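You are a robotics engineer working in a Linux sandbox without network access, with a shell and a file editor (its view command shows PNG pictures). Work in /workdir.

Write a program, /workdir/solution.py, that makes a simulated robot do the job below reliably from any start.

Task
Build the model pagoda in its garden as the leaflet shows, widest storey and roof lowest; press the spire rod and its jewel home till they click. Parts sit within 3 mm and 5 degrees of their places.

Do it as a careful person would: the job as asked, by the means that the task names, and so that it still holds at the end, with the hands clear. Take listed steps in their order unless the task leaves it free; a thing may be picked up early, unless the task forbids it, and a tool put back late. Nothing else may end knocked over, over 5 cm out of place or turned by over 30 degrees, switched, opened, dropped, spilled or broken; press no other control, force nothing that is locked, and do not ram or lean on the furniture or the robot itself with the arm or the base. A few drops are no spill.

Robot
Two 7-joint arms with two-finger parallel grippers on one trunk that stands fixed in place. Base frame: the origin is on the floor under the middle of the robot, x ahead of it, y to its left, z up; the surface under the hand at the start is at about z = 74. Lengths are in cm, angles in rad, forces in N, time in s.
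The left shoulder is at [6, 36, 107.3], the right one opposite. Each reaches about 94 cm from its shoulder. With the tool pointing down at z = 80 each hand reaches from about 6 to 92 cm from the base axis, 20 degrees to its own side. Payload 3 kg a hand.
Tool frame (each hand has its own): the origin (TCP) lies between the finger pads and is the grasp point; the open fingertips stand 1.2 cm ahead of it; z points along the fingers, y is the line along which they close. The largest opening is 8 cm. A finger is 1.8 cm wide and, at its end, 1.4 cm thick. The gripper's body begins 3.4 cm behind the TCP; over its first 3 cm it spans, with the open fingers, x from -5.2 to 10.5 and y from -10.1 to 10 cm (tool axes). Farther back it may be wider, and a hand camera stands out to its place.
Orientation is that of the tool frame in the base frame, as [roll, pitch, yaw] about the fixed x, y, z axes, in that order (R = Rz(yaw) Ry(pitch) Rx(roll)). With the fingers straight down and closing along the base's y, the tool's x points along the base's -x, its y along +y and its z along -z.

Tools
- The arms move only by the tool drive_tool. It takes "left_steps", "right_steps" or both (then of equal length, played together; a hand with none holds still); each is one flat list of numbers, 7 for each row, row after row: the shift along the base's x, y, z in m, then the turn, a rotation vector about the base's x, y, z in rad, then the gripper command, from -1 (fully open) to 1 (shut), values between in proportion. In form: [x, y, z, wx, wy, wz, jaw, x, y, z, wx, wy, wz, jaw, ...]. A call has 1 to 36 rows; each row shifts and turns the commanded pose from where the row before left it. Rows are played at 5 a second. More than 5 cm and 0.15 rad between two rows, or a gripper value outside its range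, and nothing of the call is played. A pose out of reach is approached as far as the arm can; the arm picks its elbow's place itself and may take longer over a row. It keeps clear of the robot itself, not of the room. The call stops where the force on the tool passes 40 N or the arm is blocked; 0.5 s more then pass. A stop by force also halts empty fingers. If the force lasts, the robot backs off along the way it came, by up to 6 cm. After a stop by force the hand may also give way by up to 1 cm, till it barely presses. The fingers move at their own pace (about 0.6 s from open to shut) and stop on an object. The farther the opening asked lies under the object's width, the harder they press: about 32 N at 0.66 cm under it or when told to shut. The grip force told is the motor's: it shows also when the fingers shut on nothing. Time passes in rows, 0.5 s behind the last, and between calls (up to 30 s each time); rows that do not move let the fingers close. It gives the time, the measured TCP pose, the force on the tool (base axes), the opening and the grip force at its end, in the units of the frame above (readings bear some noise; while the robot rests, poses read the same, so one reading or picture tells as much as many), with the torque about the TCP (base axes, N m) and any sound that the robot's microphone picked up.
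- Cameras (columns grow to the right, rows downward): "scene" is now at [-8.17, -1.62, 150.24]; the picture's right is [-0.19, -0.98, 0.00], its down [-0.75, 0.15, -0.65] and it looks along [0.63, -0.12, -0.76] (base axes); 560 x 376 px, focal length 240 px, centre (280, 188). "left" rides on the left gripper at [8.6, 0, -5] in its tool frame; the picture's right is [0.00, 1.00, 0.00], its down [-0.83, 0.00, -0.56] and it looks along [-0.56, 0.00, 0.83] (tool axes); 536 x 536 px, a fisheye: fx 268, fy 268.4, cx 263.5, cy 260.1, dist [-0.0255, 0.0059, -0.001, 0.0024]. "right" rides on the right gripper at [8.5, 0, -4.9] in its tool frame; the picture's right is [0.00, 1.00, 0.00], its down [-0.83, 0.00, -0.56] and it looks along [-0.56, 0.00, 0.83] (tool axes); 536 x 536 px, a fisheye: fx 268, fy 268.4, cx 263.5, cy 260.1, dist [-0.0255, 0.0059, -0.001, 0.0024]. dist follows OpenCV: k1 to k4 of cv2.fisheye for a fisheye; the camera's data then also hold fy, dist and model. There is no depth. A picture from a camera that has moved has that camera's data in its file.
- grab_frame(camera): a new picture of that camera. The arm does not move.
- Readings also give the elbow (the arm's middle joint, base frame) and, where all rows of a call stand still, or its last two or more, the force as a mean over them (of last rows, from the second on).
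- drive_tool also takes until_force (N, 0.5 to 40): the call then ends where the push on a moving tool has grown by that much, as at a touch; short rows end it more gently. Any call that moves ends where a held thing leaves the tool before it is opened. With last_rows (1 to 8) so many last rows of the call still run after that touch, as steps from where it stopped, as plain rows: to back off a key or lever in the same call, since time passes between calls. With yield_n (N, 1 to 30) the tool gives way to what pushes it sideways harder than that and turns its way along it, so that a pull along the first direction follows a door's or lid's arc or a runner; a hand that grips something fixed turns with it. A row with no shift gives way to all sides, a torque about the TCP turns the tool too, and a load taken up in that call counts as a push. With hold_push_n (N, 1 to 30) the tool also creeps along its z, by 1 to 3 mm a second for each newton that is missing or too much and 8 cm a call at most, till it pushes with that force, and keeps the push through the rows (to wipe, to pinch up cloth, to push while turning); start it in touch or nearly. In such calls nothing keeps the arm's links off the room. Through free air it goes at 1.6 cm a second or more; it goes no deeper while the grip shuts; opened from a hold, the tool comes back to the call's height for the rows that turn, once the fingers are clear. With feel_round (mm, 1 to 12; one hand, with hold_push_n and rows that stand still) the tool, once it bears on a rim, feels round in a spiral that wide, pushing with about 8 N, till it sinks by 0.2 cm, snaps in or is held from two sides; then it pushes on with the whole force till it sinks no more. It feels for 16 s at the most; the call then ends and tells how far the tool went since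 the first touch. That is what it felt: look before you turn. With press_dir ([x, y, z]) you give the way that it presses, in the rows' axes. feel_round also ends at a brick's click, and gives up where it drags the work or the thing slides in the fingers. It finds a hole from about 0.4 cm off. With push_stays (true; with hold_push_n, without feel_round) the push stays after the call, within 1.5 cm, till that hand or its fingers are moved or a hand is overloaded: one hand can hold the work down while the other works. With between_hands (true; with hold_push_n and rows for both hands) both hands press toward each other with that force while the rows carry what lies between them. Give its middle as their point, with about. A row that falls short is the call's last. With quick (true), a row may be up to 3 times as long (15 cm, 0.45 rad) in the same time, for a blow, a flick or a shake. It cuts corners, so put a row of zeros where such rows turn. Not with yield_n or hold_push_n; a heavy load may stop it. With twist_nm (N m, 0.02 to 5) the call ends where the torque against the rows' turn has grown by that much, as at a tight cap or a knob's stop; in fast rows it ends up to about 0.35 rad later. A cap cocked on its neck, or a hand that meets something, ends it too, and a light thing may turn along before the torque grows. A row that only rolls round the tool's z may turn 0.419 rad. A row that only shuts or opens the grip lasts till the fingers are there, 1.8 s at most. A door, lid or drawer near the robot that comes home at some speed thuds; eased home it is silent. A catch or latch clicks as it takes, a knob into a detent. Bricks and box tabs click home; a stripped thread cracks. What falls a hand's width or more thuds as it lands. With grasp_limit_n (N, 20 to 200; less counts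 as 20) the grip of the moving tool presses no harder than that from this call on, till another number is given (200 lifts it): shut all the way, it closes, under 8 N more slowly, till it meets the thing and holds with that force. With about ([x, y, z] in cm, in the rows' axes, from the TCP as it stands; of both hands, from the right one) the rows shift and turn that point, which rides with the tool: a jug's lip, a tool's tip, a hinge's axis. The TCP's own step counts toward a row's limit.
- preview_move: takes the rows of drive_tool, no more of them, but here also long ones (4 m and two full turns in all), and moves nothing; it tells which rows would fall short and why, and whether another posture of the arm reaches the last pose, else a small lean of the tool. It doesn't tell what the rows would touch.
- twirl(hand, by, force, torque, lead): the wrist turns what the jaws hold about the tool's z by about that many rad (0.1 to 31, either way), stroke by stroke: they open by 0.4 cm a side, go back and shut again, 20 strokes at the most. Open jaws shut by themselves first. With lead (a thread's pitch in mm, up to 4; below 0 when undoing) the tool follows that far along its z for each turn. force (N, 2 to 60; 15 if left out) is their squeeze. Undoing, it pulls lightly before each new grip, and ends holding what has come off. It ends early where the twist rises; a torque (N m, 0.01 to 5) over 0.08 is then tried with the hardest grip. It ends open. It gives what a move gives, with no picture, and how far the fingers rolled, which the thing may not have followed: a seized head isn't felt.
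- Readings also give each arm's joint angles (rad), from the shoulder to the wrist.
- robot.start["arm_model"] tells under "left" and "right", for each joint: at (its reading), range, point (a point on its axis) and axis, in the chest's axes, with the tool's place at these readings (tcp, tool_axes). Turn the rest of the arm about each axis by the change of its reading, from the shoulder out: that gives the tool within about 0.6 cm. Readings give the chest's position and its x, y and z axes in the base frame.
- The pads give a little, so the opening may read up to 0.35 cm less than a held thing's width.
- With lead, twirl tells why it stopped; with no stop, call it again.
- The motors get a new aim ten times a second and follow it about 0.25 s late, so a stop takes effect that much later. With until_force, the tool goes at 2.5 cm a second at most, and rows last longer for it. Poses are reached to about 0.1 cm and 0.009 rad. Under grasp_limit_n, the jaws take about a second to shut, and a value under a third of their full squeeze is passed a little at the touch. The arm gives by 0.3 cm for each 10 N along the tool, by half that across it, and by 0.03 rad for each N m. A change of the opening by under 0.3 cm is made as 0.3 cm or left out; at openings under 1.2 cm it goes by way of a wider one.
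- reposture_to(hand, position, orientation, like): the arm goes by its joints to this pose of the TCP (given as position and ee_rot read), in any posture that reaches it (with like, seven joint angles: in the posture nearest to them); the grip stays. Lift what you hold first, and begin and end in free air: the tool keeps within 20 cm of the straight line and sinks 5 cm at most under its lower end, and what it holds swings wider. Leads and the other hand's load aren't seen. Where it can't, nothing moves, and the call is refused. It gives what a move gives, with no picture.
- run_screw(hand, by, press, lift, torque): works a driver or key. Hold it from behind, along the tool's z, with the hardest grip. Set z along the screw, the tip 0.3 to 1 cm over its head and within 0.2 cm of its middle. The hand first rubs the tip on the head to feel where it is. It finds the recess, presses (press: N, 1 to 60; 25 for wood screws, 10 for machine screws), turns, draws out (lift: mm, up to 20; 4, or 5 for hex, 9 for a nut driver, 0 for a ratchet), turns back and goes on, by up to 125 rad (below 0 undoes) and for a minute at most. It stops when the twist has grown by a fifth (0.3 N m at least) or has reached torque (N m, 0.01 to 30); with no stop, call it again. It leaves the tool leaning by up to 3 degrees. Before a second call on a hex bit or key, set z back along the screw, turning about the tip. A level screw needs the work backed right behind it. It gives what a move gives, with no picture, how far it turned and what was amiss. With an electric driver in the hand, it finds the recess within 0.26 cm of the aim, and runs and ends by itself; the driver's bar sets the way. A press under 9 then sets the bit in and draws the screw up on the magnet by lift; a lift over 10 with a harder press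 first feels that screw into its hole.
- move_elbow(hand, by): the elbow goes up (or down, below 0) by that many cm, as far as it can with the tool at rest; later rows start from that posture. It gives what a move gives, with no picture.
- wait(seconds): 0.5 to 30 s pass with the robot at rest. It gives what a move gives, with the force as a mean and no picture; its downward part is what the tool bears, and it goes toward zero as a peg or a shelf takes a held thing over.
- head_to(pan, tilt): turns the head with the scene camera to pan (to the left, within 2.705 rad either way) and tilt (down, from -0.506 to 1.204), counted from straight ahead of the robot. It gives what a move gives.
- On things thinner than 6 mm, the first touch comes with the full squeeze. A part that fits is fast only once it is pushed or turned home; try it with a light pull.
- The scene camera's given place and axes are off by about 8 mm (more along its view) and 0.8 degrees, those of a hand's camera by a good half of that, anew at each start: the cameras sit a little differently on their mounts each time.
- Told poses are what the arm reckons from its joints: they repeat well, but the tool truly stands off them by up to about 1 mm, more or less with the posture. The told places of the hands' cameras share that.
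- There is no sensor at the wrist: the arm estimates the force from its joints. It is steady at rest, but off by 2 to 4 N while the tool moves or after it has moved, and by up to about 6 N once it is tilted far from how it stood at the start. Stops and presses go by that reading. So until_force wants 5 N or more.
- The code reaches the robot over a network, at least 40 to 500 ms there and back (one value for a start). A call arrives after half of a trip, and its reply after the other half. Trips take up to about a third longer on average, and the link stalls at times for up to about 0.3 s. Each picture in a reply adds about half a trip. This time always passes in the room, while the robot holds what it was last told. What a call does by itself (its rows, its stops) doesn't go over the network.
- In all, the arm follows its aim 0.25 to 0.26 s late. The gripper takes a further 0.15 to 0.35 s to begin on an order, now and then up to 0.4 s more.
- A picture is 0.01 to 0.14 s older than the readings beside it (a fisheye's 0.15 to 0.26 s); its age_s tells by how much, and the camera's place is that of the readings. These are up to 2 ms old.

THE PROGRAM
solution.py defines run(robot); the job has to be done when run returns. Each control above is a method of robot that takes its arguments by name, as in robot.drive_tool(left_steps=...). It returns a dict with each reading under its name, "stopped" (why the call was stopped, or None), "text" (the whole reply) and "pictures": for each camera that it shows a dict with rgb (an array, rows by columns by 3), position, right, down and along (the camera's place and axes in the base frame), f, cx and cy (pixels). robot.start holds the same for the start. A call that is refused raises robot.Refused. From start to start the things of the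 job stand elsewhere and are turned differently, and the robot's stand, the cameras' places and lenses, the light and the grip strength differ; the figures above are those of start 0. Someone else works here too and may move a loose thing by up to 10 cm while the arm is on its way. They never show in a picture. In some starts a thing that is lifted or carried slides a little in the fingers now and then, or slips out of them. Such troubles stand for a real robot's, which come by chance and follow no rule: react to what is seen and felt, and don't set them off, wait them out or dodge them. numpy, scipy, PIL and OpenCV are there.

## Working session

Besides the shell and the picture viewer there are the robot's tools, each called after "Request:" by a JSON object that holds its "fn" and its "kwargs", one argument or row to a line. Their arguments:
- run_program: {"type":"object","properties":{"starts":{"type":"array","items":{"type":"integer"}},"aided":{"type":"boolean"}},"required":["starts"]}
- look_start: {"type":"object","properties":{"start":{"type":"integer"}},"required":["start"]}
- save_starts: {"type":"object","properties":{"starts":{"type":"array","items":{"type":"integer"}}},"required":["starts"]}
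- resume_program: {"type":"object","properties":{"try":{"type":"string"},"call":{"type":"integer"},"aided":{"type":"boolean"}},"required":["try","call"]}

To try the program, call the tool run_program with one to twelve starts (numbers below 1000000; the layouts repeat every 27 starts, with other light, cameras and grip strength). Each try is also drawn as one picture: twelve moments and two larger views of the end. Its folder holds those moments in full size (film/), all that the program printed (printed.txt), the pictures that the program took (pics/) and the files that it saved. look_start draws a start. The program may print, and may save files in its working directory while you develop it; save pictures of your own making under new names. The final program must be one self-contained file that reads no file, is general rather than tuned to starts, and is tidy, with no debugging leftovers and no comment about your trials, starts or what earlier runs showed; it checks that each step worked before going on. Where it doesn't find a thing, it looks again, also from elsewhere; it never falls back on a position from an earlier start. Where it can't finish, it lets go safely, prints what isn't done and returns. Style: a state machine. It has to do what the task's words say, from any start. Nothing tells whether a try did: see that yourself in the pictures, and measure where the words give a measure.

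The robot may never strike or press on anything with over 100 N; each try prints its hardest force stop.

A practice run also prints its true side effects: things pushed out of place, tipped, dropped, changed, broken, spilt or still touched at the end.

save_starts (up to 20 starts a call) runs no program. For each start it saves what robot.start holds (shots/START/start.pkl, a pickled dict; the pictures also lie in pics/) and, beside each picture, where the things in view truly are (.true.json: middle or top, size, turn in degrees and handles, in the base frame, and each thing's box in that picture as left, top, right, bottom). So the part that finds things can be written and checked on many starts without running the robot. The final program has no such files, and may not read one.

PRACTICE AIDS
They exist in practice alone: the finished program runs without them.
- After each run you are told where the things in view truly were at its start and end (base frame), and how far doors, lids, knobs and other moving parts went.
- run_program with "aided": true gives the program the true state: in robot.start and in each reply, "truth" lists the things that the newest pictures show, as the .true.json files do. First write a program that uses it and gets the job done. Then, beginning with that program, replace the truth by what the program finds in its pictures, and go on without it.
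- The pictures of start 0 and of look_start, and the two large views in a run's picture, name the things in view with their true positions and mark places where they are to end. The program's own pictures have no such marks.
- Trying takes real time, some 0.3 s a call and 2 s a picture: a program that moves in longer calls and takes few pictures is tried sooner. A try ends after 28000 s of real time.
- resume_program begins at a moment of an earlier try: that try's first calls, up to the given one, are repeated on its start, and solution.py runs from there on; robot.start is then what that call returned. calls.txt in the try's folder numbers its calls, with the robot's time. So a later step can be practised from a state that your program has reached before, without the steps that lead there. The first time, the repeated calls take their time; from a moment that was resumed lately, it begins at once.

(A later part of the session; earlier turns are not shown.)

```bash
cd /workdir && cat src/5_scene.py
```

```text
# ---------------------------------------------------------------- what is on the table

LEVEL = np.eye(3)[:2]


def patches(mask):
    """The pixels of each connected patch of a mask, the largest first."""
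    count, numbers, stats, _ = cv2.connectedComponentsWithStats(mask.astype(np.uint8))
    found = []
    for number in 1 + np.argsort(-stats[1:, cv2.CC_STAT_AREA])[:40]:
        left, top, wide, high, _ = stats[number]
        found.append(np.argwhere(numbers[top:top + high, left:left + wide] == number)[:, ::-1] + (left, top))
    return found


def spots_at(view, pixels, height):
    """Where the rays through these pixels come down to this height."""
    rays = view.lens.rays[view.index(pixels)] @ view.pose[:3, :3].T
    return view.eye + rays * ((view.eye[2] - height) / np.maximum(-rays[..., 2], 0.05))[..., None]


def spot_garden(view):
    """The garden as one picture shows it, or None."""
    lawns = [patch for patch in patches(view.labels == GREEN)[:2] if len(patch) > 1500]
    poses = []
    for lawn, ground in product(lawns, TABLE + np.linspace(-1.5, 1.5, 11)):
        (x, y), _, angle = cv2.minAreaRect(np.float32(spots_at(view, lawn, ground + LAWN)[:, :2]))
        poses += [frame((x, y, ground)) @ yawed(angle * DEGREE + side * QUARTER) for side in range(4)]
    matches = search(GARDEN, poses, grid(LEVEL, 1.2, 0.12), [view], [])[:4]
    for garden in matches:
        fit([Freedom([garden], frame(garden.middle), (1, 1, 1, 0.02, 0.02, 0.05))], [view], [], (5, 4, 3, 2, 2))
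        garden.quality = in_work_area(garden.middle) * agreement(garden, [view], [])
    return max((garden for garden in matches if garden.quality > 0.5), key=lambda match: match.quality, default=None)


def calibrate(arm, garden, sightings):
    """Fits the arm's camera mount, so that views from all sides agree on where the garden is."""
    views = [view for view, _ in sightings]
    garden.pose = frame((*garden.pose[:2, 3], TABLE)) @ yawed(yaw_of(garden.pose))
    for view, seen in sightings:
        drift = inverse(view.told @ arm.mount) @ garden.pose @ inverse(seen.pose) @ view.pose
        view.drift = np.r_[drift[:3, 3], turn_between(np.eye(4), drift)]
    for reaches in (3, 2), (4, 3, 2, 2, 1.5):
        fit([Freedom([garden], garden.pose, (2, 2, 0.015, 0.001, 0.001, 0.05))], views, [], reaches, arm)
        for view in views:
            view.drift = np.zeros(6)


def spot_leaflet(views, garden):
    """The leaflet, found by its green plan of the garden, or None."""
    plan = placed(pitched(0.6), (0, -15, 5))
    matches = []
    for view in views:
        for patch in patches(view.labels == GREEN)[:6]:
            spot = spots_at(view, patch.mean(0), TABLE + plan[2])
            if len(patch) > 150 and spot[0] > garden.middle[0] + 15 and length(spot - view.eye) < 45:
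                poses = [frame(spot) @ yawed(yaw * DEGREE) @ frame(-plan) for yaw in range(-15, 16, 3)]
                matches += search(LEAFLET, poses, grid(LEVEL, 3, 0.25), [view], [])[:1]
    matches = sorted(matches, key=lambda match: -match.quality)[:3]
    for leaflet in matches:
        near = views_of(placed(leaflet.pose, plan), views, [], 4)
        fit([Freedom([leaflet], leaflet.pose, (1, 1, 0.2, 0.005, 0.05, 0.1))], near, [], (5, 4, 3, 2))
        leaflet.quality = agreement(leaflet, near, [])
    return max((match for match in matches if match.quality > 0.3), key=lambda match: match.quality, default=None)


CLUES = {WOOD: [RACK, *ROOFS[:4]], RED: STOREYS, GREEN: [TREE], GOLD: [TOP_ROOF, ROD, DOME, RINGS, JEWEL],
         STONE: [LANTERN, STAIR]}
LEAST_AREA = {WOOD: 3, RED: 2, GREEN: 2.5, GOLD: 0.7, STONE: 2.5}
# The known surfaces against which a patch of each colour stands out.
BACKDROPS = {WOOD: (GREEN, SLATE, STONE), STONE: (GREEN, WOOD),
             **dict.fromkeys((RED, GREEN, GOLD), (GREEN, SLATE, STONE, WOOD))}
PLAUSIBLE, CONVINCING = 0.45, 0.56


@dataclass(eq=False)
class Clue:
    """A patch of colour that no known thing explains."""
    view: View
    colour: int
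    pixels: np.ndarray

    def __post_init__(self):
        self.centre = self.pixels.mean(0)
        self.spot = spots_at(self.view, self.centre, TABLE + (4 if self.colour == GREEN else 1.5))
        self.distance = length(self.spot - self.view.eye)
        self.area = len(self.pixels) * (self.distance / self.view.lens.focal[0]) ** 2
        self.rank = self.distance - 3 * np.sqrt(self.area)

    def covered_by(self, body):
        if length(self.spot - body.middle) > 25:
            return np.zeros(len(self.pixels), bool)
        return grown(expected_colours(self.view, [body]) != PLAIN, 7)[self.view.index(self.pixels)]


def grown(mask, size):
    return cv2.dilate(np.uint8(mask), np.ones((size, size))) > 0


def expected_colours(view, bodies):
    """The colour that the foremost of these bodies gives each pixel; PLAIN where there is none."""
    depths, colours = np.full(view.labels.shape, np.inf), np.full(view.labels.shape, PLAIN, np.uint8)
    for body in bodies:
        pixels, points, tints = view.render(body, 3)
        depth = length(points - view.eye)
        front = depth < depths[view.index(pixels)]
        index = view.index(pixels[front])
        depths[index], colours[index] = depth[front], UNSEEN if body.kind is LEAFLET else tints[front]
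    return cv2.dilate(colours, np.ones((3, 3)))


def clues_in(view, colours, bodies):
    expected, light = expected_colours(view, [*bodies, *view.hands]), np.log(view.smoothed()[..., 1])
    for colour in colours:
        mask = view.labels == colour
        if colour == GREEN and (expected == GREEN).any():
            # The tree is darker than the lawn.
            mask &= ~grown(expected == GREEN, 7) | (light < np.median(light[expected == GREEN]) - 0.45)
        if colour == STONE:
            # On the table, stone has to be told from shadow by its grain.
            grain = cv2.GaussianBlur(abs(light - cv2.GaussianBlur(light, (0, 0), 2.2)), (0, 0), 2) > 0.016
            mask &= grain & ~grown(expected != PLAIN, 15)
            mask |= np.isin(view.labels, (PLAIN, STONE, SLATE)) & ~grown(expected == PLAIN, 7)
        mask &= ~grown(~np.isin(expected, (PLAIN, *BACKDROPS[colour])), 7)
        mask = cv2.morphologyEx(np.uint8(mask), cv2.MORPH_OPEN, np.ones((4, 4) if colour in (WOOD, STONE) else (2, 2)))
        for patch in patches(cv2.morphologyEx(mask, cv2.MORPH_CLOSE, np.ones((5, 5)))):
            yield Clue(view, colour, patch)


def views_of(point, views, others, most=3):
    """The nearest views that show this point."""
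    views = sorted(views, key=lambda view: length(view.eye - point))
    return [view for view in views if not view.hidden(point[None], others)[0]][:most]


def guesses(kind, clue, others, fallen):
    """Groups of resting poses that would put a thing of this kind under the clue."""
    grounds = [TABLE]
    for body in others:
        if body.kind in (GARDEN, RACK) and kind.shape.radius < 6:
            top = TABLE + (LAWN if body.kind is GARDEN else body.shape.high[2])
            local = placed(inverse(body.pose), spots_at(clue.view, clue.centre, top + 1))
            if (abs(local[:2]) < body.shape.high[:2] + 2).all():
                grounds.append(top)
    for tip, ground in product((UPRIGHT, *kind.tips, *kind.tumbles * fallen), grounds):
        if kind is ROD and tip is UPRIGHT:
            if ground == TABLE:
                continue
            ground -= 1.1
        if kind in STOREYS and tip is FLIPPED:
            continue
        period, reach = 2 * np.pi, kind.shape.radius
        if tip in (UPRIGHT, FLIPPED):
            period, reach = period / kind.fold if kind.fold else 0.01, length(kind.shape.high[:2])
        height = placed(kind.rest(tip, 0, 0, 0, ground), kind.shape.middle)[2] + (kind in ROOFS)
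        x, y, _ = spots_at(clue.view, clue.centre, height)
        yield [kind.rest(tip, x, y, yaw, ground) for yaw in np.arange(0, period, np.clip(0.5 / reach, 0.03, 0.3))]


def suspects(colour, handled):
    """The kinds that may show this colour; the top roof shows wood only when it has fallen upside down."""
    return CLUES[colour] + [TOP_ROOF] * (colour == WOOD and TOP_ROOF in handled)


def identify(clue, views, others, handled):
    """The thing that best explains a clue, or None."""
    views = [clue.view] + [view for view in views_of(clue.spot, views, []) if view is not clue.view][:2]
    spread = np.ptp(spots_at(clue.view, clue.pixels, TABLE + 1.5)[:, :2], axis=0).max()
    taken = np.array([other.middle for other in others if other.kind in PARTS] + [(0, 0, 0)])
    best, best_merit = None, 0
    for kind in suspects(clue.colour, handled):
        if clue.colour == WOOD and (kind is RACK) != (clue.area > 45):
            continue
        reach = np.clip(spread / 2 - 0.5 * kind.shape.radius, 0.9, 3.5)
        reach += kind is RACK or clue.colour == STONE or kind is TOP_ROOF and kind in handled
        for poses in guesses(kind, clue, others, kind in handled):
            shifts = grid(LEVEL, reach, 0.2)
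            shifts = shifts[length(placed(poses[0], kind.shape.middle) + shifts[:, None] - taken).min(1) > 1.5]
            if len(shifts):
                body = best_fit(search(kind, poses, shifts, views[:2], others)[:8 if kind is TREE else 2], views, others)
                covered = clue.covered_by(body).mean()
                merit = body.quality * (0.6 + 0.4 * covered)
                if merit > best_merit and covered > 0.25 and length(body.middle - taken).min() > 1.3:
                    best, best_merit = body, merit
    return best


def attitudes(kind):
    """Poses in which the kind may lean on other things."""
    step = kind.shape.turn_step
    steepest = 0.9 if kind in ROOFS else QUARTER if kind in (*STOREYS, ROD, RINGS) else np.pi
    swings = grid(LEVEL, steepest, step)
    spins = np.arange(0, 2 * np.pi / kind.fold, step) if kind.fold and kind is not TREE else [0]
    poses = [frame(turn=swing) @ yawed(spin) for swing in swings[length(swings) < steepest + step / 2] for spin in spins]
    return poses + [pose @ pitched(np.pi) for pose in poses if kind in ROOFS]


def meeting_point(clues):
    """The point in space at which the views' clues agree best."""
    views = list(dict.fromkeys(clue.view for clue in clues))
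    points = np.vstack([spots_at(clue.view, clue.centre, TABLE + np.arange(0.4, 28, 0.2)) for clue in clues])
    misses = [np.min([length(view.project(points) - clue.centre) for clue in clues if clue.view is view], 0)
              for view in views]
    return points[(sum(misses) - 1e3 * (points[:, 2] < min(view.eye[2] for view in views) - 6)).argmin()]


def free_fit(kind, poses, steps, views, others):
    """The best fit of a thing that rests on nothing known, within so many steps of one of these poses."""
    def free(body):
        return Freedom([body], frame(body.middle), (0.5, 0.5, 0.5, 0.15, 0.15, 0.15))

    def cube(reach):
        return np.array(list(product(range(-reach, reach + 1), repeat=3)))

    matches = search(kind, poses, cube(steps) * np.clip(kind.shape.radius / 12, 0.15, 0.3), views, others)[:8]
    poses = [turned_about(match.middle, turn * kind.shape.turn_step / 2.5) @ match.pose
             for match, turn in product(matches, cube(1))]
    body = best_fit(search(kind, poses, cube(4) * 0.08, views, others)[:12], views, others, free)
    downhill = np.arctan2(-body.pose[2, 1], -body.pose[2, 0])
    body.pose = alike(kind, body.pose, body.pose @ yawed(downhill))
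    return body


def spot_stray(kind, point, views, others):
    """The best fit of a thing of this kind, in any attitude, whose telling colour shows about this point."""
    def anchored(pose):
        topmost = np.array([0, 0, kind.shape.high[2] - 0.4 if pose[2, 2] > 0 else 0.2])
        return frame(point) @ pose @ frame(-(topmost if kind in ROOFS else kind.shape.middle))

    return free_fit(kind, list(map(anchored, attitudes(kind))), 4, views, others)


def upside_down(storey, views, others):
    """Whether a storey's dark doors reach to what its pose takes for the top, instead of to its floor."""
    half, contrasts = storey.shape.high[0], [0]
    spots = np.array([placed(storey.pose @ yawed(k * QUARTER), [(half, side * half, z) for z in (1.9, 0.3)])
                      for k, side in product(range(4), (0.12, -0.12))])
    for view in views:
        pixels = view.project(spots)
        shown = ~view.hidden(spots.reshape(-1, 3), [storey, *others]).reshape(-1, 2).any(1)
        light = np.log(view.image[view.index(pixels)][..., 0] + 4.0)
        contrasts += list(np.diff(light)[shown & (length(pixels[:, 0] - pixels[:, 1]) > 8), 0])
    return np.mean(contrasts) > 0.1


def overlap(one, other):
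    """Whether the core of one body would lie well inside the other."""
    core = placed(inverse(other.pose) @ one.pose, (one.shape.skin + one.shape.middle) / 2)
    top = np.minimum(other.shape.high, (99, 99, LAWN if other.kind is GARDEN else 99))
    return other.kind is not LEAFLET and ((core > other.shape.low) & (core < top)).all(1).mean() > 0.3


class Scene:
    """What is known of the things in the room."""

    def __init__(self, garden):
        self.garden, garden.built = garden, True
        self.bodies = [garden]
        self.middle = garden.middle[:2]
        self.handled = set()     # kinds that may have tumbled

    def on_table(self, spot):
        return (abs(spot[:2] - self.middle - (1.5, 0)) < (36, 62)).all()

    def add(self, body):
        """Takes in a body unless a likelier one fills its place; tells whether it did."""
        rivals = [other for other in self.bodies if overlap(body, other) or body.kind is other.kind is RACK]
        if any(rival.built or rival.quality > body.quality for rival in rivals):
            return False
        self.bodies = [other for other in self.bodies if other not in rivals] + [body]
        return True

    def all_of(self, kind):
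        return [body for body in self.bodies if body.kind is kind]

    def lacks(self, colour):
        return any(len(self.all_of(kind)) < kind.count for kind in suspects(colour, self.handled))

    def missing(self):
        return [kind for kind in PARTS if len(self.all_of(kind)) < kind.count]

    def doubtful(self):
        """Loose things of which there seem to be too many, while their like is missing."""
        kinds = [kind for colour in CLUES if self.lacks(colour) for kind in CLUES[colour]]
        return sorted((body for body in self.bodies if body.kind in kinds and not body.built
                       and len(self.all_of(body.kind)) > body.kind.count), key=lambda body: body.quality)

    def forget(self, body):
        self.bodies = [other for other in self.bodies if other is not body]

    def update(self, views):
        self.review(views)
        self.discover(views, 35)

    def model(self):
        """The garden and all that is built on it, free to move a little as one."""
        built = [body for body in self.bodies if body.built]
        level = levelled(self.garden.pose) @ inverse(self.garden.pose)
        for body in built:
            body.pose = level @ body.pose
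        return Freedom(built, frame(built[-1].middle), (0.5, 0.5, 0.2, 0.002, 0.002, 0.03))

    def play(self):
        """The play in each joint of the pagoda, from the top down."""
        pagoda = [body for body in self.bodies if body.built and body.kind not in (GARDEN, TREE, STAIR, LANTERN)]
        gives = [0.01 if body.kind is ROD else 1e-4 for body in pagoda]
        return [Freedom(pagoda[i:], pagoda[i].pose, (0.025, 0.025, 0.01, give, give, 0.004))
                for i, give in enumerate(gives)][::-1]

    def move_model(self, move):
        for body in self.bodies:
            if body.built:
                body.pose = move @ body.pose

    def model_fit(self, guesses, views):
        """Tries fits from these guesses of how the model has moved; gives the best one's support and move."""
        built, start, outcomes = self.model().bodies, self.garden.pose, []
        for guess in guesses:
            self.move_model(guess)
            fit([self.model()], views, self.bodies, (6, 5, 4, 3, 2))
            move = self.garden.pose @ inverse(start)
            outcomes.append((evidence(built, views, self.bodies)[0] - 0.02 * bool(outcomes), move))
            self.move_model(inverse(move))
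        return max(outcomes, key=lambda outcome: outcome[0])

    def register(self, views):
        """Finds the model in each view, and shifts the views till they agree on it; tells whether any shows it."""
        guesses = [np.eye(4), *map(frame, circle(0.35, 0, 6))]
        fits = [(view, *self.model_fit(guesses, [view])) for view in views]
        moves = [(view, move) for view, support, move in fits if support > PLAUSIBLE]
        for view, move in moves:
            view.told = moves[0][1] @ inverse(move) @ view.told
            view.pose = view.told @ view.arm.mount
        if moves:
            self.move_model(moves[0][1])
        return bool(moves)

    def locate_model(self, views):
        """Fits the model to the views, wherever near by it may have been pushed; tells whether they show it."""
        if self.register(views):
            return True
        poses = [self.garden.pose @ yawed(yaw * DEGREE) for yaw in range(-30, 31, 2)]
        matches = search(GARDEN, poses, grid(LEVEL, 11, 0.2), views, [])[:3]
        support, move = self.model_fit([match.pose @ inverse(self.garden.pose) for match in matches], views)
        if support > 0.35:
            self.move_model(move)
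        return self.register(views)

    def telling(self, clue, reach):
        return (self.lacks(clue.colour) and clue.distance < reach and self.on_table(clue.spot)
                and LEAST_AREA[clue.colour] < clue.area < 200)

    def clues_to(self, kind, views, reach=32):
        """The clues in these views that may stem from a missing thing of this kind, the likeliest first."""
        colours = [colour for colour in CLUES if kind in suspects(colour, self.handled)]
        clues = [clue for view in views for clue in clues_in(view, colours, self.bodies) if self.telling(clue, reach)]
        return sorted(clues, key=lambda clue: clue.rank)

    def discover_stray(self, kind, near, views):
        """Adds a missing thing that leans or lies on others, about this point, if the views agree on it."""
        clues = [clue for clue in self.clues_to(kind, views, 45) if length(clue.spot - near) < 0.6 * clue.distance]
        if len({clue.view for clue in clues}) > 1:
            body = spot_stray(kind, meeting_point(clues), views, self.bodies)
            self.bodies += [body] * bool(body.quality > CONVINCING)

    def discover(self, views, reach=42):
        """Adds the missing things that these views show."""
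        for colours in (WOOD,), (RED, GREEN, GOLD), (STONE,):
            colours = [colour for colour in colours if self.lacks(colour)]
            clues = [clue for view in views if colours for clue in clues_in(view, colours, self.bodies)]
            while clues := [clue for clue in clues if self.telling(clue, reach)]:
                clue = min(clues, key=lambda clue: clue.rank)
                body = identify(clue, views, self.bodies, self.handled)
                if body and body.quality > CONVINCING and self.add(body):
                    rests = [(each, each.pixels[~each.covered_by(body)]) for each in clues]
                    clues = [Clue(each.view, each.colour, rest) for each, rest in rests
                             if 0.25 * len(each.pixels) < len(rest) <= len(each.pixels) - (each is clue)]
                else:
                    clues.remove(clue)

    def review(self, views, reach=24):
        """Corrects the loose things that these views show well, and forgets those that are gone."""
        for body in [body for body in self.bodies if not (body.kind is LEAFLET or body.built or body.held)]:
            others = [other for other in self.bodies if other is not body]
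            skin = placed(body.pose, body.shape.skin)
            near = [view for view in views
                    if length(view.eye - body.middle) < reach and view.hidden(skin, others).mean() < 0.4]
            if near:
                poses = [turned_about(body.middle, (0, 0, yaw)) @ body.pose for yaw in (0, -0.12, 0.12)]
                matches = search(body.kind, poses, grid(LEVEL, 0.6, 0.1), near, others)[:1]
                match = best_fit([Body(body.kind, body.pose), *matches], near, others)
                body.pose, body.quality = match.pose, match.quality
                if body.quality < PLAUSIBLE and evidence([body], near, others)[1] < 0.75:
                    self.forget(body)
                elif body.kind in self.handled.intersection(STOREYS) and upside_down(body, near, others):
                    body.pose = body.pose @ frame((0, 0, STOREY_HEIGHT), (np.pi, 0, 0))

    def spheres(self, without=()):
        return np.vstack([body.spheres() for body in self.bodies if body not in without and not body.held])
```

```bash
cd /workdir && cat src/6_plans.py src/7_fitting.py
```

```text
# ---------------------------------------------------------------- plans

SPARE_OPENING = 1.3
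HOVER = 4.5
FAR, NEAR = 1.2, 0.35       # heights over a slot's mouth at which the load is measured
AWKWARD = 3.5
# In degrees; at -79 the camera just clears the table over a lying tree, and the wrist over a standing one.
HOLD_TILTS = (*np.arange(-97.5, 98, 7.5), -79)
MEETING_PLACE = (40, 0, TABLE + 24)


@dataclass(eq=False)
class Slot:
    """A place in the model."""
    kind: Kind
    base: "Slot"             # the slot of the part that takes it
    seat: np.ndarray         # its pose on that part
    depth: float             # how far it slides home
    drop: float = 0.0        # how far above its seat it is let go
    snaps: bool = False
    body: Body = None
    tries: float = 0
    foreseen: bool = False

    @property
    def pose(self):
        return (self.base.body or self.base).pose @ self.seat

    @property
    def place(self):
        """Its pose were there no play in the joints below it."""
        return self.base.place @ self.seat if self.base else self.body.pose

    @property
    def target(self):
        return self.pose @ lifted(self.drop)

    @property
    def poise(self):
        """How high over its seat a load is measured last; lower down, the rod's end blends with the gilt cap."""
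        return self.depth + (FAR if self.kind is ROD else NEAR)


def leaflet_steps(garden):
    ground = Slot(GARDEN, None, np.eye(4), 0, body=garden)
    sockets = [(TREE, TREE_SEAT), (STAIR, STAIR_SEAT)] + [(LANTERN, seat) for seat in LANTERN_SEATS]
    slots = [Slot(kind, ground, frame(seat), LAWN + 0.02 - seat[2]) for kind, seat in sockets]
    below, seat, depth = ground, frame(PAGODA_SEAT), 1.04
    for storey, roof in zip(STOREYS, ROOFS):
        slots.append(Slot(storey, below, seat, depth))
        slots.append(Slot(roof, slots[-1], lifted(STOREY_HEIGHT - PLUG_LENGTH), PLUG_LENGTH))
        below, seat, depth = slots[-1], lifted(ROOF_DECK), 1.12
    rod, bare = Slot(ROD, below, lifted(CAP_TOP - ROD_DEPTH), ROD_DEPTH, snaps=True), ROD_LENGTH - ROD_DEPTH
    return slots + [rod, Slot(DOME, rod, lifted(ROD_DEPTH), bare, drop=1.3),
                    Slot(RINGS, rod, lifted(ROD_DEPTH + DOME_HEIGHT), bare - DOME_HEIGHT),
                    Slot(JEWEL, rod, lifted(ROD_LENGTH - JEWEL_DEPTH), JEWEL_DEPTH, snaps=True)]


@lru_cache(maxsize=None)
def holds_on(kind):
    """Tool poses on a part, by side and style, with the width between the pads and a cost for each."""
    pad = np.array(list(product(np.linspace(-0.7, 0.7, 8), [-6], np.linspace(-0.9, 1.0, 16))))
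    styles = [(tilt * DEGREE, shift * way) for tilt in HOLD_TILTS for shift in kind.shifts
              for way in ((np.sign(tilt),) if tilt else (1, -1) if shift else (1,))]
    own = Body(kind, np.eye(4)).spheres()
    tools, widths, costs = [], [], []
    for side, (tilt, shift) in product(range(kind.sides), styles):
        width, floor = (values[side % len(values)] for values in (kind.widths, kind.floors))
        height = floor + 1.2 * abs(np.cos(tilt)) + 0.9 * abs(np.sin(tilt))
        tool = yawed(2 * np.pi * side / kind.sides) @ pointing((-shift, 0, height), 0, tilt)
        gaps = [kind.shape.cast(placed(tool, pad * (1, way, 1)), np.tile(way * tool[:3, 1], (len(pad), 1)))[0].min()
                for way in (1, -1)]
        skew = width - 12 + sum(gaps)
        fits = width < OPEN - 1 and skew < kind.most_skew and abs(tilt) < kind.most_tilt
        fits = fits and box_gap(tool[None], PALM_BOXES + CAMERA_BOXES, own, -99)[0] > 0.1
        tools.append(tool)
        widths.append(width)
        costs.append(0.9 * abs(shift) / np.sqrt(width / 2) + 8 * max(skew - 0.2, 0) if fits else np.inf)
    return [np.reshape(values, (kind.sides, len(styles), *np.shape(values[0]))) for values in (tools, widths, costs)]


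def crowding(arm, tool, joints, width, spheres, least=0.05):
    """A cost for how little room the hand has on its way down to a pose; inf if it has none."""
    way = np.array([lifted(height) @ tool for height in (0, 1.5, 4)])
    finger_gap = box_gap(way, finger_boxes(width) + finger_boxes(width + SPARE_OPENING), spheres).min()
    palm_gap = min(box_gap(way, PALM_BOXES + CAMERA_BOXES, spheres).min(), arm.link_gap(joints[None], spheres)[0] - 1)
    if finger_gap < least or palm_gap < least + 0.25:
        return np.inf
    return 2 * max(0.6 - finger_gap, 0) + max(1.7 - palm_gap, 0)


class Reach:
    """For each hold, how awkward it is for an arm with the part at a pose; inf where it can't be done."""

    def __init__(self, arm, kind, pose, spheres, usable, picking):
        holds, self.widths, hold_costs = holds_on(kind)
        self.arm, self.kind, self.tools = arm, kind, pose @ holds
        self.spheres = spheres[length(spheres[:, :2] - pose[:2, 3]) < 45]
        tilts = np.arccos(np.clip(-self.tools[..., 2, 2], -1, 1)) / (30 * DEGREE)
        slants = abs(self.tools[..., 2, 1])
        most_slant, most_tilt = (0.65, 1.9) if picking else (0.15, 3.3)
        usable = usable & np.isfinite(hold_costs) & (slants < most_slant) & (tilts < most_tilt)
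        if picking:
            costs = hold_costs + tilts + 0.3 * tilts ** 2 + 6 * slants
        else:
            # The other hand's camera is to come near, and to see round parts from the side of a finger.
            costs = 0.3 * tilts + 1.5 * np.maximum(arm.sign * self.tools[..., 1, 2], 0)
            costs += 0.6 * (not kind.fold) * self.tools[..., 0, 1] ** 2
        self.costs = np.where(usable, costs, np.inf)
        self.joints, self.checked = np.zeros((*usable.shape, 7)), ~usable
        if usable.any():
            self.joints[usable], strain = arm.solve(self.tools[usable])
            self.costs[usable] += np.maximum(strain, arm.solve(lifted(HOVER) @ self.tools[usable])[1])
        for tool in arm.shunned:
            near = length(self.tools[..., :3, 3] - tool[:3, 3]) < 2.5
            unlike = ((self.tools[..., :3, :3] - tool[:3, :3]) ** 2).sum((2, 3))
            self.costs += near * (0.7 + 2.5 * np.exp(-unlike / 0.6))

    def check(self, *hold):
        """Adds the crowding to a hold's cost, once; tells whether that was still to do."""
        if self.checked[hold]:
            return False
        self.costs[hold] += crowding(self.arm, self.tools[hold], self.joints[hold], self.widths[hold], self.spheres)
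        self.checked[hold] = True
        return True


@dataclass
class Transfer:
    """One arm takes a body by a hold and puts it down at a pose: in a slot, or else on the table."""
    arm: Arm
    body: Body
    hold: np.ndarray
    width: float
    target: np.ndarray
    slot: Slot
    cost: float


def as_lump(body, pose, floor):
    """The body taken for a thing with this pose that may be pinched from any side, down to this height."""
    shape = Shape()
    shape.solid(UNSEEN, placed(inverse(pose) @ body.pose, body.shape.corners))
    widths = 2 * abs(shape.corners[0] @ placed(yawed(QUARTER), circle(1, 0, 24)).T).max(0)
    return Kind("lump", shape.finish(), UNSEEN, 0, tuple(widths), (floor,), (0, 0.5), most_skew=0.6)


def meeting(giver, taker):
    """A pose in which one hand offers its load, and the hold by which the other takes it from the far side, crosswise."""
    kind, best = giver.load.kind, (np.inf, None, None)
    offers = np.array([frame(MEETING_PLACE, (giver.sign * QUARTER, 0, 0)) @ yawed((k + 0.5) * QUARTER) for k in range(4)])
    for side in range(kind.sides):
        hold = yawed(2 * np.pi * side / kind.sides) @ pointing((0, 0, kind.floors[0] + 1.2))
        facing = giver.grip @ hold
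        if abs(facing[1, 1]) < 0.14 and facing[2, 2] < -0.96:
            strains = giver.solve(offers)[1] + taker.solve(offers @ facing)[1]
            if strains.min() < best[0]:
                best = strains.min(), offers[strains.argmin()], hold
    return best[1:]


class Planner:
    """Chooses arm and hold among these bodies, and where to set a part down when one hold won't do."""

    def __init__(self, arms, bodies):
        self.arms, self.bodies = arms, bodies

    def spheres(self, without, arm=None):
        return np.vstack([body.spheres() for body in self.bodies if body is not without]
                         + [other.parked for other in self.arms if arm and other is not arm])

    def picks(self, body, pose, kind=None):
        return [Reach(arm, kind or body.kind, pose, self.spheres(body, arm), True, True) for arm in self.arms]

    def transfer(self, body, picks, target, slot=None):
        """The best way to bring a body to a target, or to a pose that looks the same; None if there is none."""
        kind, best = picks[0].kind, None
        holds, widths, _ = holds_on(kind)
        steps = range(0, kind.sides, kind.sides // (kind.fold or kind.sides)) if lean(target) < 0.2 else [0]
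        turned_sides = np.add.outer(steps, range(kind.sides)) % kind.sides
        for pick in picks:
            usable = np.any([np.roll(np.isfinite(pick.costs), step, 0) for step in steps], 0)
            place = Reach(pick.arm, kind, target, self.spheres(body, pick.arm), usable, False)
            while (totals := pick.costs + place.costs[turned_sides]).min() < (best.cost if best else np.inf):
                step, side, style = np.unravel_index(totals.argmin(), totals.shape)
                if not pick.check(side, style) and not place.check(turned_sides[step, side], style):
                    turned = target @ yawed(2 * np.pi * steps[step] / kind.sides)
                    best = Transfer(pick.arm, body, holds[side, style], widths[side, style], turned, slot, totals.min())
        return best

    def direct(self, body, pose, slot):
        return self.transfer(body, self.picks(body, pose), slot.target, slot)

    def free_spots(self, body, near, most=3, beyond=0):
        """Spots with room for this body and a hand, about the garden or so far beyond; handy ones near a point first."""
        spheres = self.spheres(body)[::4]
        spots = self.bodies[0].middle[:2] + list(product(np.arange(-22 - beyond / 4, 12 + beyond / 2, 2.5),
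                                                         np.arange(-40 - beyond, 41 + beyond, 2.5)))
        room = np.array([length(spheres[:, :2] - spot).min() for spot in spots]) - body.shape.radius
        costs = length(spots - near[:2]) / 15 + abs(spots[:, 0] - 50) / 10 + np.maximum(8 - room, 0)
        chosen = []
        for spot in spots[room > 2][np.argsort(costs[room > 2])]:
            if len(chosen) < most and all(length(spot - other) > 12 for other in [*chosen, body.middle[:2]]):
                chosen.append(spot)
        return chosen

    def berths(self, arm, tool, width):
        """Tool poses, as high and as tilted as this one, in which an arm may set its load down; the best first."""
        middle, spheres = placed(tool @ arm.grip, arm.load.shape.middle), self.spheres(arm.load, arm)
        spots = self.free_spots(arm.load, np.array([50, self.bodies[0].middle[1] + 25 * arm.sign]), 10, 12)
        tools = np.reshape([frame((*spot, middle[2]), (0, 0, turn * QUARTER / 2)) @ frame(-middle) @ tool
                            for spot, turn in product(spots, range(8))], (-1, 4, 4))
        costs = np.array([strain + crowding(arm, berth, joints, width, spheres) if np.isfinite(strain) else np.inf
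                          for berth, joints, strain in zip(tools, *arm.solve(tools))])
        return tools[np.argsort(costs, kind="stable")][:np.isfinite(costs).sum()]

    def moves(self, body):
        """Transfers to free spots: those that leave the body upright first, then those that leave it lying."""
        kind, picks = body.kind, self.picks(body, body.pose)
        tips = [UPRIGHT] * (kind is not ROD) + [tip for tip in kind.tips if tip is kind.tip_of(body.pose)]
        for tip, spot in product(tips, self.free_spots(body, body.middle)):
            yaws = {0: (0,), 1: range(0, 360, 90), 4: (0, 45)}[kind.fold] if tip is UPRIGHT else range(0, 360, 45)
            transfers = [self.transfer(body, picks, kind.rest(tip, *spot, yaw * DEGREE)) for yaw in yaws]
            yield from sorted(filter(None, transfers), key=lambda transfer: transfer.cost)

    def pinch(self, body, pose, lumps, targets):
        """The first transfer to one of the targets that takes the body as a lump at this pose, not by its usual holds."""
        offset = inverse(body.pose) @ pose
        for lump in lumps:
            picks = self.picks(body, pose, lump)
            for transfer in filter(None, (self.transfer(body, picks, target @ offset) for target in targets)):
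                return replace(transfer, hold=offset @ transfer.hold, target=transfer.target @ inverse(offset))
        return None

    def pinch_out(self, body):
        """A transfer that moves the body to a free spot as it lies, pinched from whichever side has room."""
        levels = placed(body.pose, body.shape.corners)[:, 2]
        foot = frame((*body.middle[:2], levels.min())) @ yawed(np.arctan2(-body.pose[0, 1], body.pose[1, 1]))
        targets = [frame((*spot, TABLE) - foot[:3, 3]) @ body.pose for spot in self.free_spots(body, body.middle)]
        targets += [body.pose] * bool(body.upturned)
        if body.kind in ROOFS and body.upturned:
            return self.pinch(body, body.pose @ lifted(PLUG_LENGTH) @ pitched(np.pi), [PLUGS[body.kind]], targets)
        lumps = (as_lump(body, foot, floor) for floor in np.linspace(0.15, np.ptp(levels) - 1, 5))
        return self.pinch(body, foot, lumps, targets)

    def righting(self, body):
        """A transfer that rolls a tumbled body over, so that it comes to rest one face nearer to upright."""
        kind, tip = body.kind, body.kind.tip_of(body.pose)
        if tip not in kind.tumbles or body.upturned:
            return None
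        tip, spots = np.array(tip), [body.middle[:2], *self.free_spots(body, body.middle)]
        goal = max((rest for rest in np.array([UPRIGHT, *kind.tumbles]) if 0 <= rest @ tip < tip @ tip - 0.1
                    and abs(np.cross([*rest, 0], [*tip, 0])[2]) < 0.1), key=length)
        axis = body.pose[:3, :2] @ unit(tip)
        halfway = frame(body.middle, axis * length(tip - goal) / 2) @ yawed(np.arctan2(-axis[0], axis[1]))
        yaws = np.arctan2(axis[1], axis[0]) - np.arctan2(tip[1], tip[0]) + np.arange(8) * QUARTER / 2
        targets = [kind.rest(goal + short * unit(tip), *spot, yaw)
                   for short, spot, yaw in product((0, 0.15, 0.3), spots, yaws)]
        return self.pinch(body, halfway, [as_lump(body, halfway, floor) for floor in (-0.25, 0.1)], targets)

    def fetch(self, body, slot, later, limit=np.inf):
        """A transfer to a spot from which the body can later go into its slot at a cost under the limit."""
        ways = [(first.cost + second.cost, first) for first in islice(self.moves(body), 8)
                if (second := later.direct(body, first.target, slot)) and second.cost < limit]
        return min(ways, key=lambda way: way[0])[1] if ways else None

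    def turning(self, body):
        """A transfer that turns a lying body round, so that the next one can stand it up."""
        for first in islice(self.moves(body), 16 * (body.kind is not ROD)):
            standing = body.kind.rest(UPRIGHT, *first.target[:2, 3], 0)
            if lean(first.target) > 1 and self.transfer(body, self.picks(body, first.target), standing):
                return first
        return None

    def neighbours(self, body):
        """The loose parts about a body that can be set aside, the nearest first."""
        skin = body.spheres()[::5, None, :3]
        gaps = {other: length(other.spheres()[::3, :3] - skin).min() for other in self.bodies
                if other.kind in PARTS and other.kind is not ROD and not other.built and other is not body}
        return sorted((other for other in gaps if gaps[other] < 9), key=gaps.get)

    def making_room(self, body):
        """A transfer that clears a neighbour out of the way of a body."""
        for other in self.neighbours(body):
            for transfer in self.moves(other):
                if length(transfer.target[:2, 3] - body.middle[:2]) > 14:
                    return transfer
        return None

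    def choice(self, slot):
        """The loose part that best fills a slot, and its direct transfer if it has one."""
        bodies = sorted((body for body in self.bodies if body.kind is slot.kind and not body.built),
                        key=lambda body: -body.quality)[:slot.kind.count]
        return min(((body, self.direct(body, body.pose, slot)) for body in bodies),
                   key=lambda pair: pair[1].cost if pair[1] else np.inf, default=(None, None))

    def detour(self, body, slot, later):
        """A transfer that helps on a body that can't go straight into its slot, or None."""
        if transfer := self.fetch(body, slot, later) or self.righting(body) or self.turning(body):
            return transfer
        neighbours = self.neighbours(body)
        cleared = Planner(self.arms, [other for other in self.bodies if other not in neighbours])
        if any(cleared.moves(body)):
            return self.making_room(body) or self.pinch_out(body)
        return self.pinch_out(body) or self.making_room(body)

    def plan(self, slot):
        """The next transfer towards filling this slot, or None."""
        body, transfer = self.choice(slot)
        return transfer or body and self.detour(body, slot, self)

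    def foresee(self, slots):
        """A transfer that fetches a part now which the growing model would cut off; None if there is none."""
        later = Planner(self.arms, list(self.bodies))
        for slot in slots:
            body, transfer = later.choice(slot)
            if body and not slot.foreseen:
                early = (self.detour(body, slot, later) if not transfer
                         else transfer.cost > AWKWARD and self.fetch(body, slot, later, transfer.cost - 1.5))
                if early:
                    return early
            slot.foreseen = True
            later.bodies = [other for other in later.bodies if other is not body] + [Body(slot.kind, slot.pose, built=True)]
        return None
# ---------------------------------------------------------------- bringing a part to its slot

def lookouts(observer, builder, slot, bodies, spheres):
    """Poses from which the observer sees how the builder's load meets its slot, the best first."""
    mouth = placed(slot.pose, (0, 0, slot.depth))
    skin = builder.load.shape.skin
    foot = skin[skin[:, 2] < 0.7]
    foot = placed(builder.load.pose, foot[::1 + len(foot) // 16])
    points = np.vstack([foot, foot - (0, 0, builder.load.pose[2, 3] - mouth[2] - 0.1)])
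    screens = [builder.blind(False)] + [body for body in bodies if body not in (builder.load, slot.base.body)]
    sight = unit(placed(builder.pose, CAMERA) - mouth)
    best_rise = 12 if slot.kind in ROOFS else 22
    choices = list(product(range(0, 360, 15), (0, 12, 22, 34), (20, 22, 24, 26, 29, 33, 38), (0, 16, 32)))
    tools = np.array([vantage(mouth, yaw * DEGREE, rise * DEGREE, distance, (56 - rise - upright) * DEGREE)
                      for yaw, rise, distance, upright in choices])
    joints, costs = observer.solve(tools)
    eyes = tools[:, :3, :3] @ CAMERA + tools[:, :3, 3]
    costs += [abs(rise - best_rise) / 15 + distance / 6 + upright / 60 for _, rise, distance, upright in choices]
    costs += 3 * (unit(eyes - mouth) @ sight) ** 2
    if not slot.kind.fold:
        costs -= 2 * abs(unit((eyes - mouth)[:, :2]) @ builder.pose[:2, 1])
    weighed = np.zeros(len(tools), bool)
    while np.isfinite(costs.min()):
        i = costs.argmin()
        if weighed[i]:
            costs[i] = np.inf
            yield tools[i]
            continue
        weighed[i] = True
        gap = min(box_gap(tools[i:i + 1], hand_boxes(OPEN), spheres)[0], observer.link_gap(joints[i:i + 1], spheres)[0] - 1)
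        costs[i] += 5 * blocked(eyes[i], points, screens).mean() + max(2 - gap, 0) if gap > 1.5 else np.inf


def in_hand(arm):
    """How a load may sit differently from what is thought."""
    return lambda body: Freedom([body], arm.pose, (0.2, 0.08, 0.2, 0.01, 0.025, 0.01))


def measure_load(arm, views, others):
    """Finds where the load sits in the hand, allowing for a slip; tells whether it is there."""
    body, tool = arm.load, arm.pose
    others = [other for other in others if other is not body]
    near = search(body.kind, [body.pose], grid(tool[:3, ::2].T, 0.3, 0.05), views, others)
    match = best_fit([Body(body.kind, body.pose), *near], views, others, in_hand(arm))
    poses = [turned_about(tool[:3, 3], tool[:3, 1] * turn * DEGREE) @ match.pose for turn in range(-36, 37, 4)]
    slipped = search(body.kind, poses, grid(tool[:3, ::2].T, 1.2, 0.08), views, others)[:4]
    slipped = best_fit(slipped, views, others, in_hand(arm))
    if slipped.quality > match.quality + 0.14:
        match = slipped
    body.pose, body.quality = match.pose, match.quality
    if body.kind is TREE:
        measure_spin(arm, views)
    arm.grip = inverse(tool) @ body.pose
    return body.quality > 0.35


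def measure_spin(arm, views):
    """Finds how the square peg of the held tree is turned, unless an earlier look showed it as clearly."""
    tree, pegs = arm.load, []
    for spin in np.arange(-45, 45, 7.5) * DEGREE:
        peg = Body(TREE_PEG, tree.pose @ yawed(spin))
        fit([Freedom([peg], peg.pose, (0.03, 0.03, 0.03, 1e-4, 1e-4, 0.1))], views, [tree], (3, 2, 1.5))
        pegs.append((evidence([peg], views, [tree])[0], yaw_of(inverse(tree.pose) @ peg.pose)))
    support, spin = max(pegs)
    if support > arm.spin_support:
        tree.pose, arm.spin_support = tree.pose @ yawed(spin), support + 0.1


def measure_joint(arm, scene, views):
    """Fits the load and the model together."""
    fit([in_hand(arm)(arm.load), *scene.play(), scene.model()], views, scene.bodies, (4, 3, 2, 1.5, 1.5))
    arm.grip = inverse(arm.pose) @ arm.load.pose


def loosely(body):
    return Freedom([body], body.pose, (0.1, 0.1, 0.2, 0.02, 0.02, 0.02))


def measure_seating(body, slot, scene, views):
    """Finds a part that was let go at its slot; gives its pose relative to its seat."""
    others = [other for other in scene.bodies if other is not body]
    scene.register(views)
    matches = [Body(body.kind, alike(body.kind, slot.pose, body.pose)), Body(body.kind, body.pose)]
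    match = best_fit(matches, views, others, loosely)
    body.pose = match.pose
    fit([loosely(body), *scene.play(), scene.model()], views, others, (4, 3, 2, 1.5))
    body.quality = agreement(body, views, others)
    return inverse(alike(body.kind, slot.pose, body.pose)) @ body.pose


def spot_askew(slot, views, others):
    """The best fit of a part with a square foot that sits askew in its slot or on the rim."""
    kind, step = slot.kind, slot.kind.shape.turn_step / 1.5
    spins = (0,) if kind is TREE else (-step, 0, step)
    poses = [slot.pose @ frame((0, 0, min(slot.depth, 1)), swing) @ yawed(spin)
             for swing, spin in product(grid(LEVEL, 2 * step, step), spins)]
    return free_fit(kind, poses, 6, views, others)


def knocked_out(slot, views, bodies):
    """The best guess at where a slot's part is, if the views show that it has left its seat; else None."""
    others = [other for other in bodies if other is not slot.body]
    near = views_of(slot.body.middle, views, others, 2)
    seated = best_fit([Body(slot.kind, slot.body.pose)], near, others, loosely)
    if len(near) < 2 or seated.quality > CONVINCING and lean(seated.pose) < 4 * DEGREE:
        return None
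    stray = spot_stray(slot.kind, slot.body.middle, near, others)
    leaning = 5 * DEGREE < lean(stray.pose) < 45 * DEGREE and stray.quality > seated.quality - 0.02
    return stray if leaning or seated.quality < 0.2 else None
```

```bash
cd /workdir && cat drop_test.py devrun.py; cat runs/042_start7/trace.txt | cut -c1-220 | tail -120
```

```text
"""dev only: lets go of parts just over their slots, to test the recovery"""
import devrun,sol
from sol import *
from devhooks import f2
from devrun import log
def main(robot,chance,**kw):
    rng=np.random.default_rng(int(abs(robot.start['left_position'][0])*1000)); seen=set()
    def hook(job,name):
        if name=='watch' and (i:=job.slots.index(job.slot)) not in seen:
            seen.add(i)
            if rng.random()<chance(i):
                arm=job.arm; a=rng.uniform(0,6.3); r=rng.uniform(0.1,0.6); d=(r*np.cos(a),r*np.sin(a),rng.uniform(0,1.5))
                job.rig.creep(arm,frame(d)@arm.pose); job.rig.set_jaws(arm,arm.width+1.5); job.rig.set_jaws(arm,0)
                t=job.rig.robot.grab_frame(camera=arm.side).get('truth') or []
                near={(*x['centre'],x['tilt']) for x in t if all(w in x['name'].split() for w in arm.load.kind.name.split())}
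                log(f'   DROP {arm.load.kind.name} by {f2(d,1)} seat {f2(placed(job.slot.pose,job.slot.kind.shape.middle),1)} truth {near}'.replace(', ',' '))
                return job.recover
    def stop(job,name):
        if name=='choose' and job.slot and not job.slot.body and job.slot.tries>=6: log('GAVE UP'); return True
    devrun.main(robot,hook=hook,stop=stop,**kw)
"""dev only: runs the state machine with logs, checkpoints and sheets"""
import pickle,time,os,sys,io,traceback,json
import sol,dbg
from sol import *
from rec import Recorder
KINDS={k.name:k for k in PARTS+[GARDEN,RACK,LEAFLET]}
class P(pickle.Pickler):
    def persistent_id(s,o):
        if isinstance(o,Kind) and o.name in KINDS: return ('kind',o.name)
        if isinstance(o,Lens): return ('lens',o.side)
        if type(o).__name__ in('Recorder','Player','Traced'): return ('robot',0)
        if isinstance(o,View): return ('view',0)
def load_job(path,robot):
    lenses=pickle.load(open(os.path.dirname(path)+'/lenses.pkl','rb'))
    class U(pickle.Unpickler):
        def persistent_load(s,p):
            if p[0]=='lens':
                l=Lens({**lenses[p[1]],'rgb':np.zeros((536,536,3))}); l.side=p[1]; return l
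            return KINDS[p[1]] if p[0]=='kind' else robot if p[0]=='robot' else None
    job,name,n=U(open(path,'rb')).load()
    for a in job.rig.arms: a.__dict__.setdefault('park_joints',a.solve(a.park[None])[0][0]); a.__dict__.setdefault('squeeze',30)
    job.scene.__dict__.setdefault('handled',set())
    return job,name,n,lenses
def log(*a):
    with open('trace.txt','a') as f: print(*a,file=f)
def f2(v,n=2): return ' '.join(f'{x:.{n}f}' for x in np.ravel(v))
def off(m): return f2(m[:3,3])+' / '+f2(turn_between(np.eye(4),m)/DEGREE,1)
def main(robot,resume=None,stop=None,hook=None):
    robot=Recorder(robot)
    if resume:
        job,name,robot.n,lenses=load_job(resume,robot); state=getattr(job,name); open('resumed','w')
    else:
        job=Job(robot); state=job.find_garden
        lenses={a.side:{k:v for k,v in robot.start['pictures'][a.side].items() if k!='rgb'} for a in job.rig.arms}
        for a in job.rig.arms: a.lens.side=a.side
    pickle.dump(lenses,open('lenses.pkl','wb'))
    import devhooks; devhooks.install(job,robot,log)
    t0=time.time()
    while state:
        name=state.__name__
        if name not in('find_garden','calibrate','survey'): P(open(f'job_{robot.n}_{name}.pkl','wb')).dump((job,name,robot.n))
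        log(f'[{robot.n}] t{robot.last.get("t",0):.0f} cpu{time.process_time():.0f} {name}',devhooks.describe(job,name))
        if stop and stop(job,name): break
        try: state=(hook and hook(job,name)) or state()
        except Exception:
            log(traceback.format_exc()); print('CRASH',traceback.format_exc()[-400:]); break
    print('built',sum(bool(s.body) for s in job.slots),'tries',''.join(str(min(9,int(s.tries))) for s in job.slots),f'cpu {time.process_time():.0f} real {time.time()-t0:.0f}')
   [498] travel failed right calls 0 99 -54 93 
   [498] travel failed right calls 0 98 -49 93 
   [498] travel failed right calls 0 96 -58 93 
   [498] travel failed right calls 0 92 -47 93 
   [498] travel failed right calls 0 90 -57 93 
   [498] travel failed right calls 0 87 -51 93 
   [498] travel failed left calls 0 96 -53 88 
   [498] travel failed left calls 0 95 -51 88 
   [498] travel failed left calls 0 94 -55 88 
   [498] travel failed left calls 0 93 -50 88 
   [498] travel failed left calls 0 92 -55 88 
   [498] travel failed left calls 0 91 -52 88 
   [498] travel failed left calls 0 99 -54 93 
   [498] travel failed left calls 0 98 -49 93 
   [498] travel failed left calls 0 96 -58 93 
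   [498] travel failed left calls 0 92 -47 93 
   [498] travel failed left calls 0 90 -57 93 
   [498] travel failed left calls 0 87 -51 93 
   [498] travel failed right calls 0 91 -54 88 
   [498] travel failed right calls 0 93 -55 88 
   [498] travel failed right calls 0 91 -52 88 
   [498] travel failed right calls 0 95 -54 88 
   [498] travel failed right calls 0 93 -50 88 
   [498] travel failed right calls 0 95 -51 88 
   [498] travel failed right calls 0 88 -55 93 
   [498] travel failed right calls 0 92 -58 93 
   [498] travel failed right calls 0 88 -50 93 
   [498] travel failed right calls 0 98 -56 93 
   [498] travel failed right calls 0 92 -47 93 
   [498] travel failed right calls 0 98 -50 93 
   [498] travel failed left calls 0 91 -54 88 
   [498] travel failed left calls 0 93 -55 88 
   [498] travel failed left calls 0 91 -52 88 
   [498] travel failed left calls 0 95 -54 88 
   [498] travel failed left calls 0 93 -50 88 
   [498] travel failed left calls 0 95 -51 88 
   [498] travel failed left calls 0 88 -55 93 
   [498] travel failed left calls 0 92 -58 93 
   [498] travel failed left calls 0 88 -50 93 
   [498] travel failed left calls 0 98 -56 93 
   [498] travel failed left calls 0 92 -47 93 
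   [498] travel failed left calls 0 98 -50 93 
   [498] travel failed left calls 0 61 2 90 
   [511] travel failed right calls 0 90 -70 88 
   [511] travel failed right calls 0 92 -69 88 
   [511] travel failed right calls 0 88 -69 88 
   [511] travel failed right calls 0 92 -66 88 
   [511] travel failed right calls 0 88 -67 88 
   [511] travel failed right calls 0 90 -65 88 
   [511] travel failed right calls 0 91 -73 93 
   [511] travel failed right calls 0 95 -71 93 
   [511] travel failed right calls 0 86 -72 93 
   [511] travel failed right calls 0 95 -65 93 
   [511] travel failed right calls 0 84 -66 93 
   [511] travel failed right calls 0 89 -62 93 
   [513] travel failed left calls 0 90 -70 88 
   [513] travel failed left calls 0 92 -69 88 
   [513] travel failed left calls 0 88 -69 88 
   [513] travel failed left calls 0 92 -66 88 
   [513] travel failed left calls 0 88 -67 88 
   [513] travel failed left calls 0 90 -65 88 
   [513] travel failed left calls 0 91 -73 93 
   [513] travel failed left calls 0 95 -71 93 
   [513] travel failed left calls 0 86 -72 93 
   [513] travel failed left calls 0 95 -65 93 
   [513] travel failed left calls 0 84 -66 93 
   [513] travel failed left calls 0 89 -62 93 
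   [513] travel failed right calls 0 93 -68 88 
   [513] travel failed right calls 0 92 -66 88 
   [513] travel failed right calls 0 91 -70 88 
   [513] travel failed right calls 0 90 -65 88 
   [513] travel failed right calls 0 89 -70 88 
   [513] travel failed right calls 0 88 -67 88 
   [513] travel failed right calls 0 96 -69 93 
   [513] travel failed right calls 0 95 -64 93 
   [513] travel failed right calls 0 93 -73 93 
   [513] travel failed right calls 0 89 -62 93 
   [513] travel failed right calls 0 87 -72 93 
   [513] travel failed right calls 0 84 -66 93 
   [513] travel failed left calls 0 93 -68 88 
   [513] travel failed left calls 0 92 -66 88 
   [513] travel failed left calls 0 91 -70 88 
   [513] travel failed left calls 0 90 -65 88 
   [513] travel failed left calls 0 89 -70 88 
   [513] travel failed left calls 0 88 -67 88 
   [513] travel failed left calls 0 96 -69 93 
   [513] travel failed left calls 0 95 -64 93 
   [513] travel failed left calls 0 93 -73 93 
   [513] travel failed left calls 0 89 -62 93 
   [513] travel failed left calls 0 87 -72 93 
   [513] travel failed left calls 0 84 -66 93 
   [513] travel failed right calls 0 88 -69 88 
   [513] travel failed right calls 0 90 -70 88 
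   [513] travel failed right calls 0 88 -67 88 
   [513] travel failed right calls 0 92 -69 88 
   [513] travel failed right calls 0 90 -65 88 
   [513] travel failed right calls 0 92 -66 88 
   [513] travel failed right calls 0 85 -70 93 
   [513] travel failed right calls 0 89 -73 93 
   [513] travel failed right calls 0 85 -65 93 
   [513] travel failed right calls 0 95 -71 93 
   [513] travel failed right calls 0 89 -62 93 
   [513] travel failed right calls 0 95 -65 93 
   [513] travel failed left calls 0 88 -69 88 
   [513] travel failed left calls 0 90 -70 88 
   [513] travel failed left calls 0 88 -67 88 
   [513] travel failed left calls 0 92 -69 88 
   [513] travel failed left calls 0 90 -65 88 
   [513] travel failed left calls 0 92 -66 88 
   [513] travel failed left calls 0 85 -70 93 
   [513] travel failed left calls 0 89 -73 93 
   [513] travel failed left calls 0 85 -65 93 
   [513] travel failed left calls 0 95 -71 93 
   [513] travel failed left calls 0 89 -62 93 
   [513] travel failed left calls 0 95 -65 93 
   [513] travel failed left calls 0 81 2 90 
   [513] travel failed left calls 0 84 4 90 
   [516] travel failed left calls 0 41 24 90 
[530] t1270 cpu575 choose 
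GAVE UP
```

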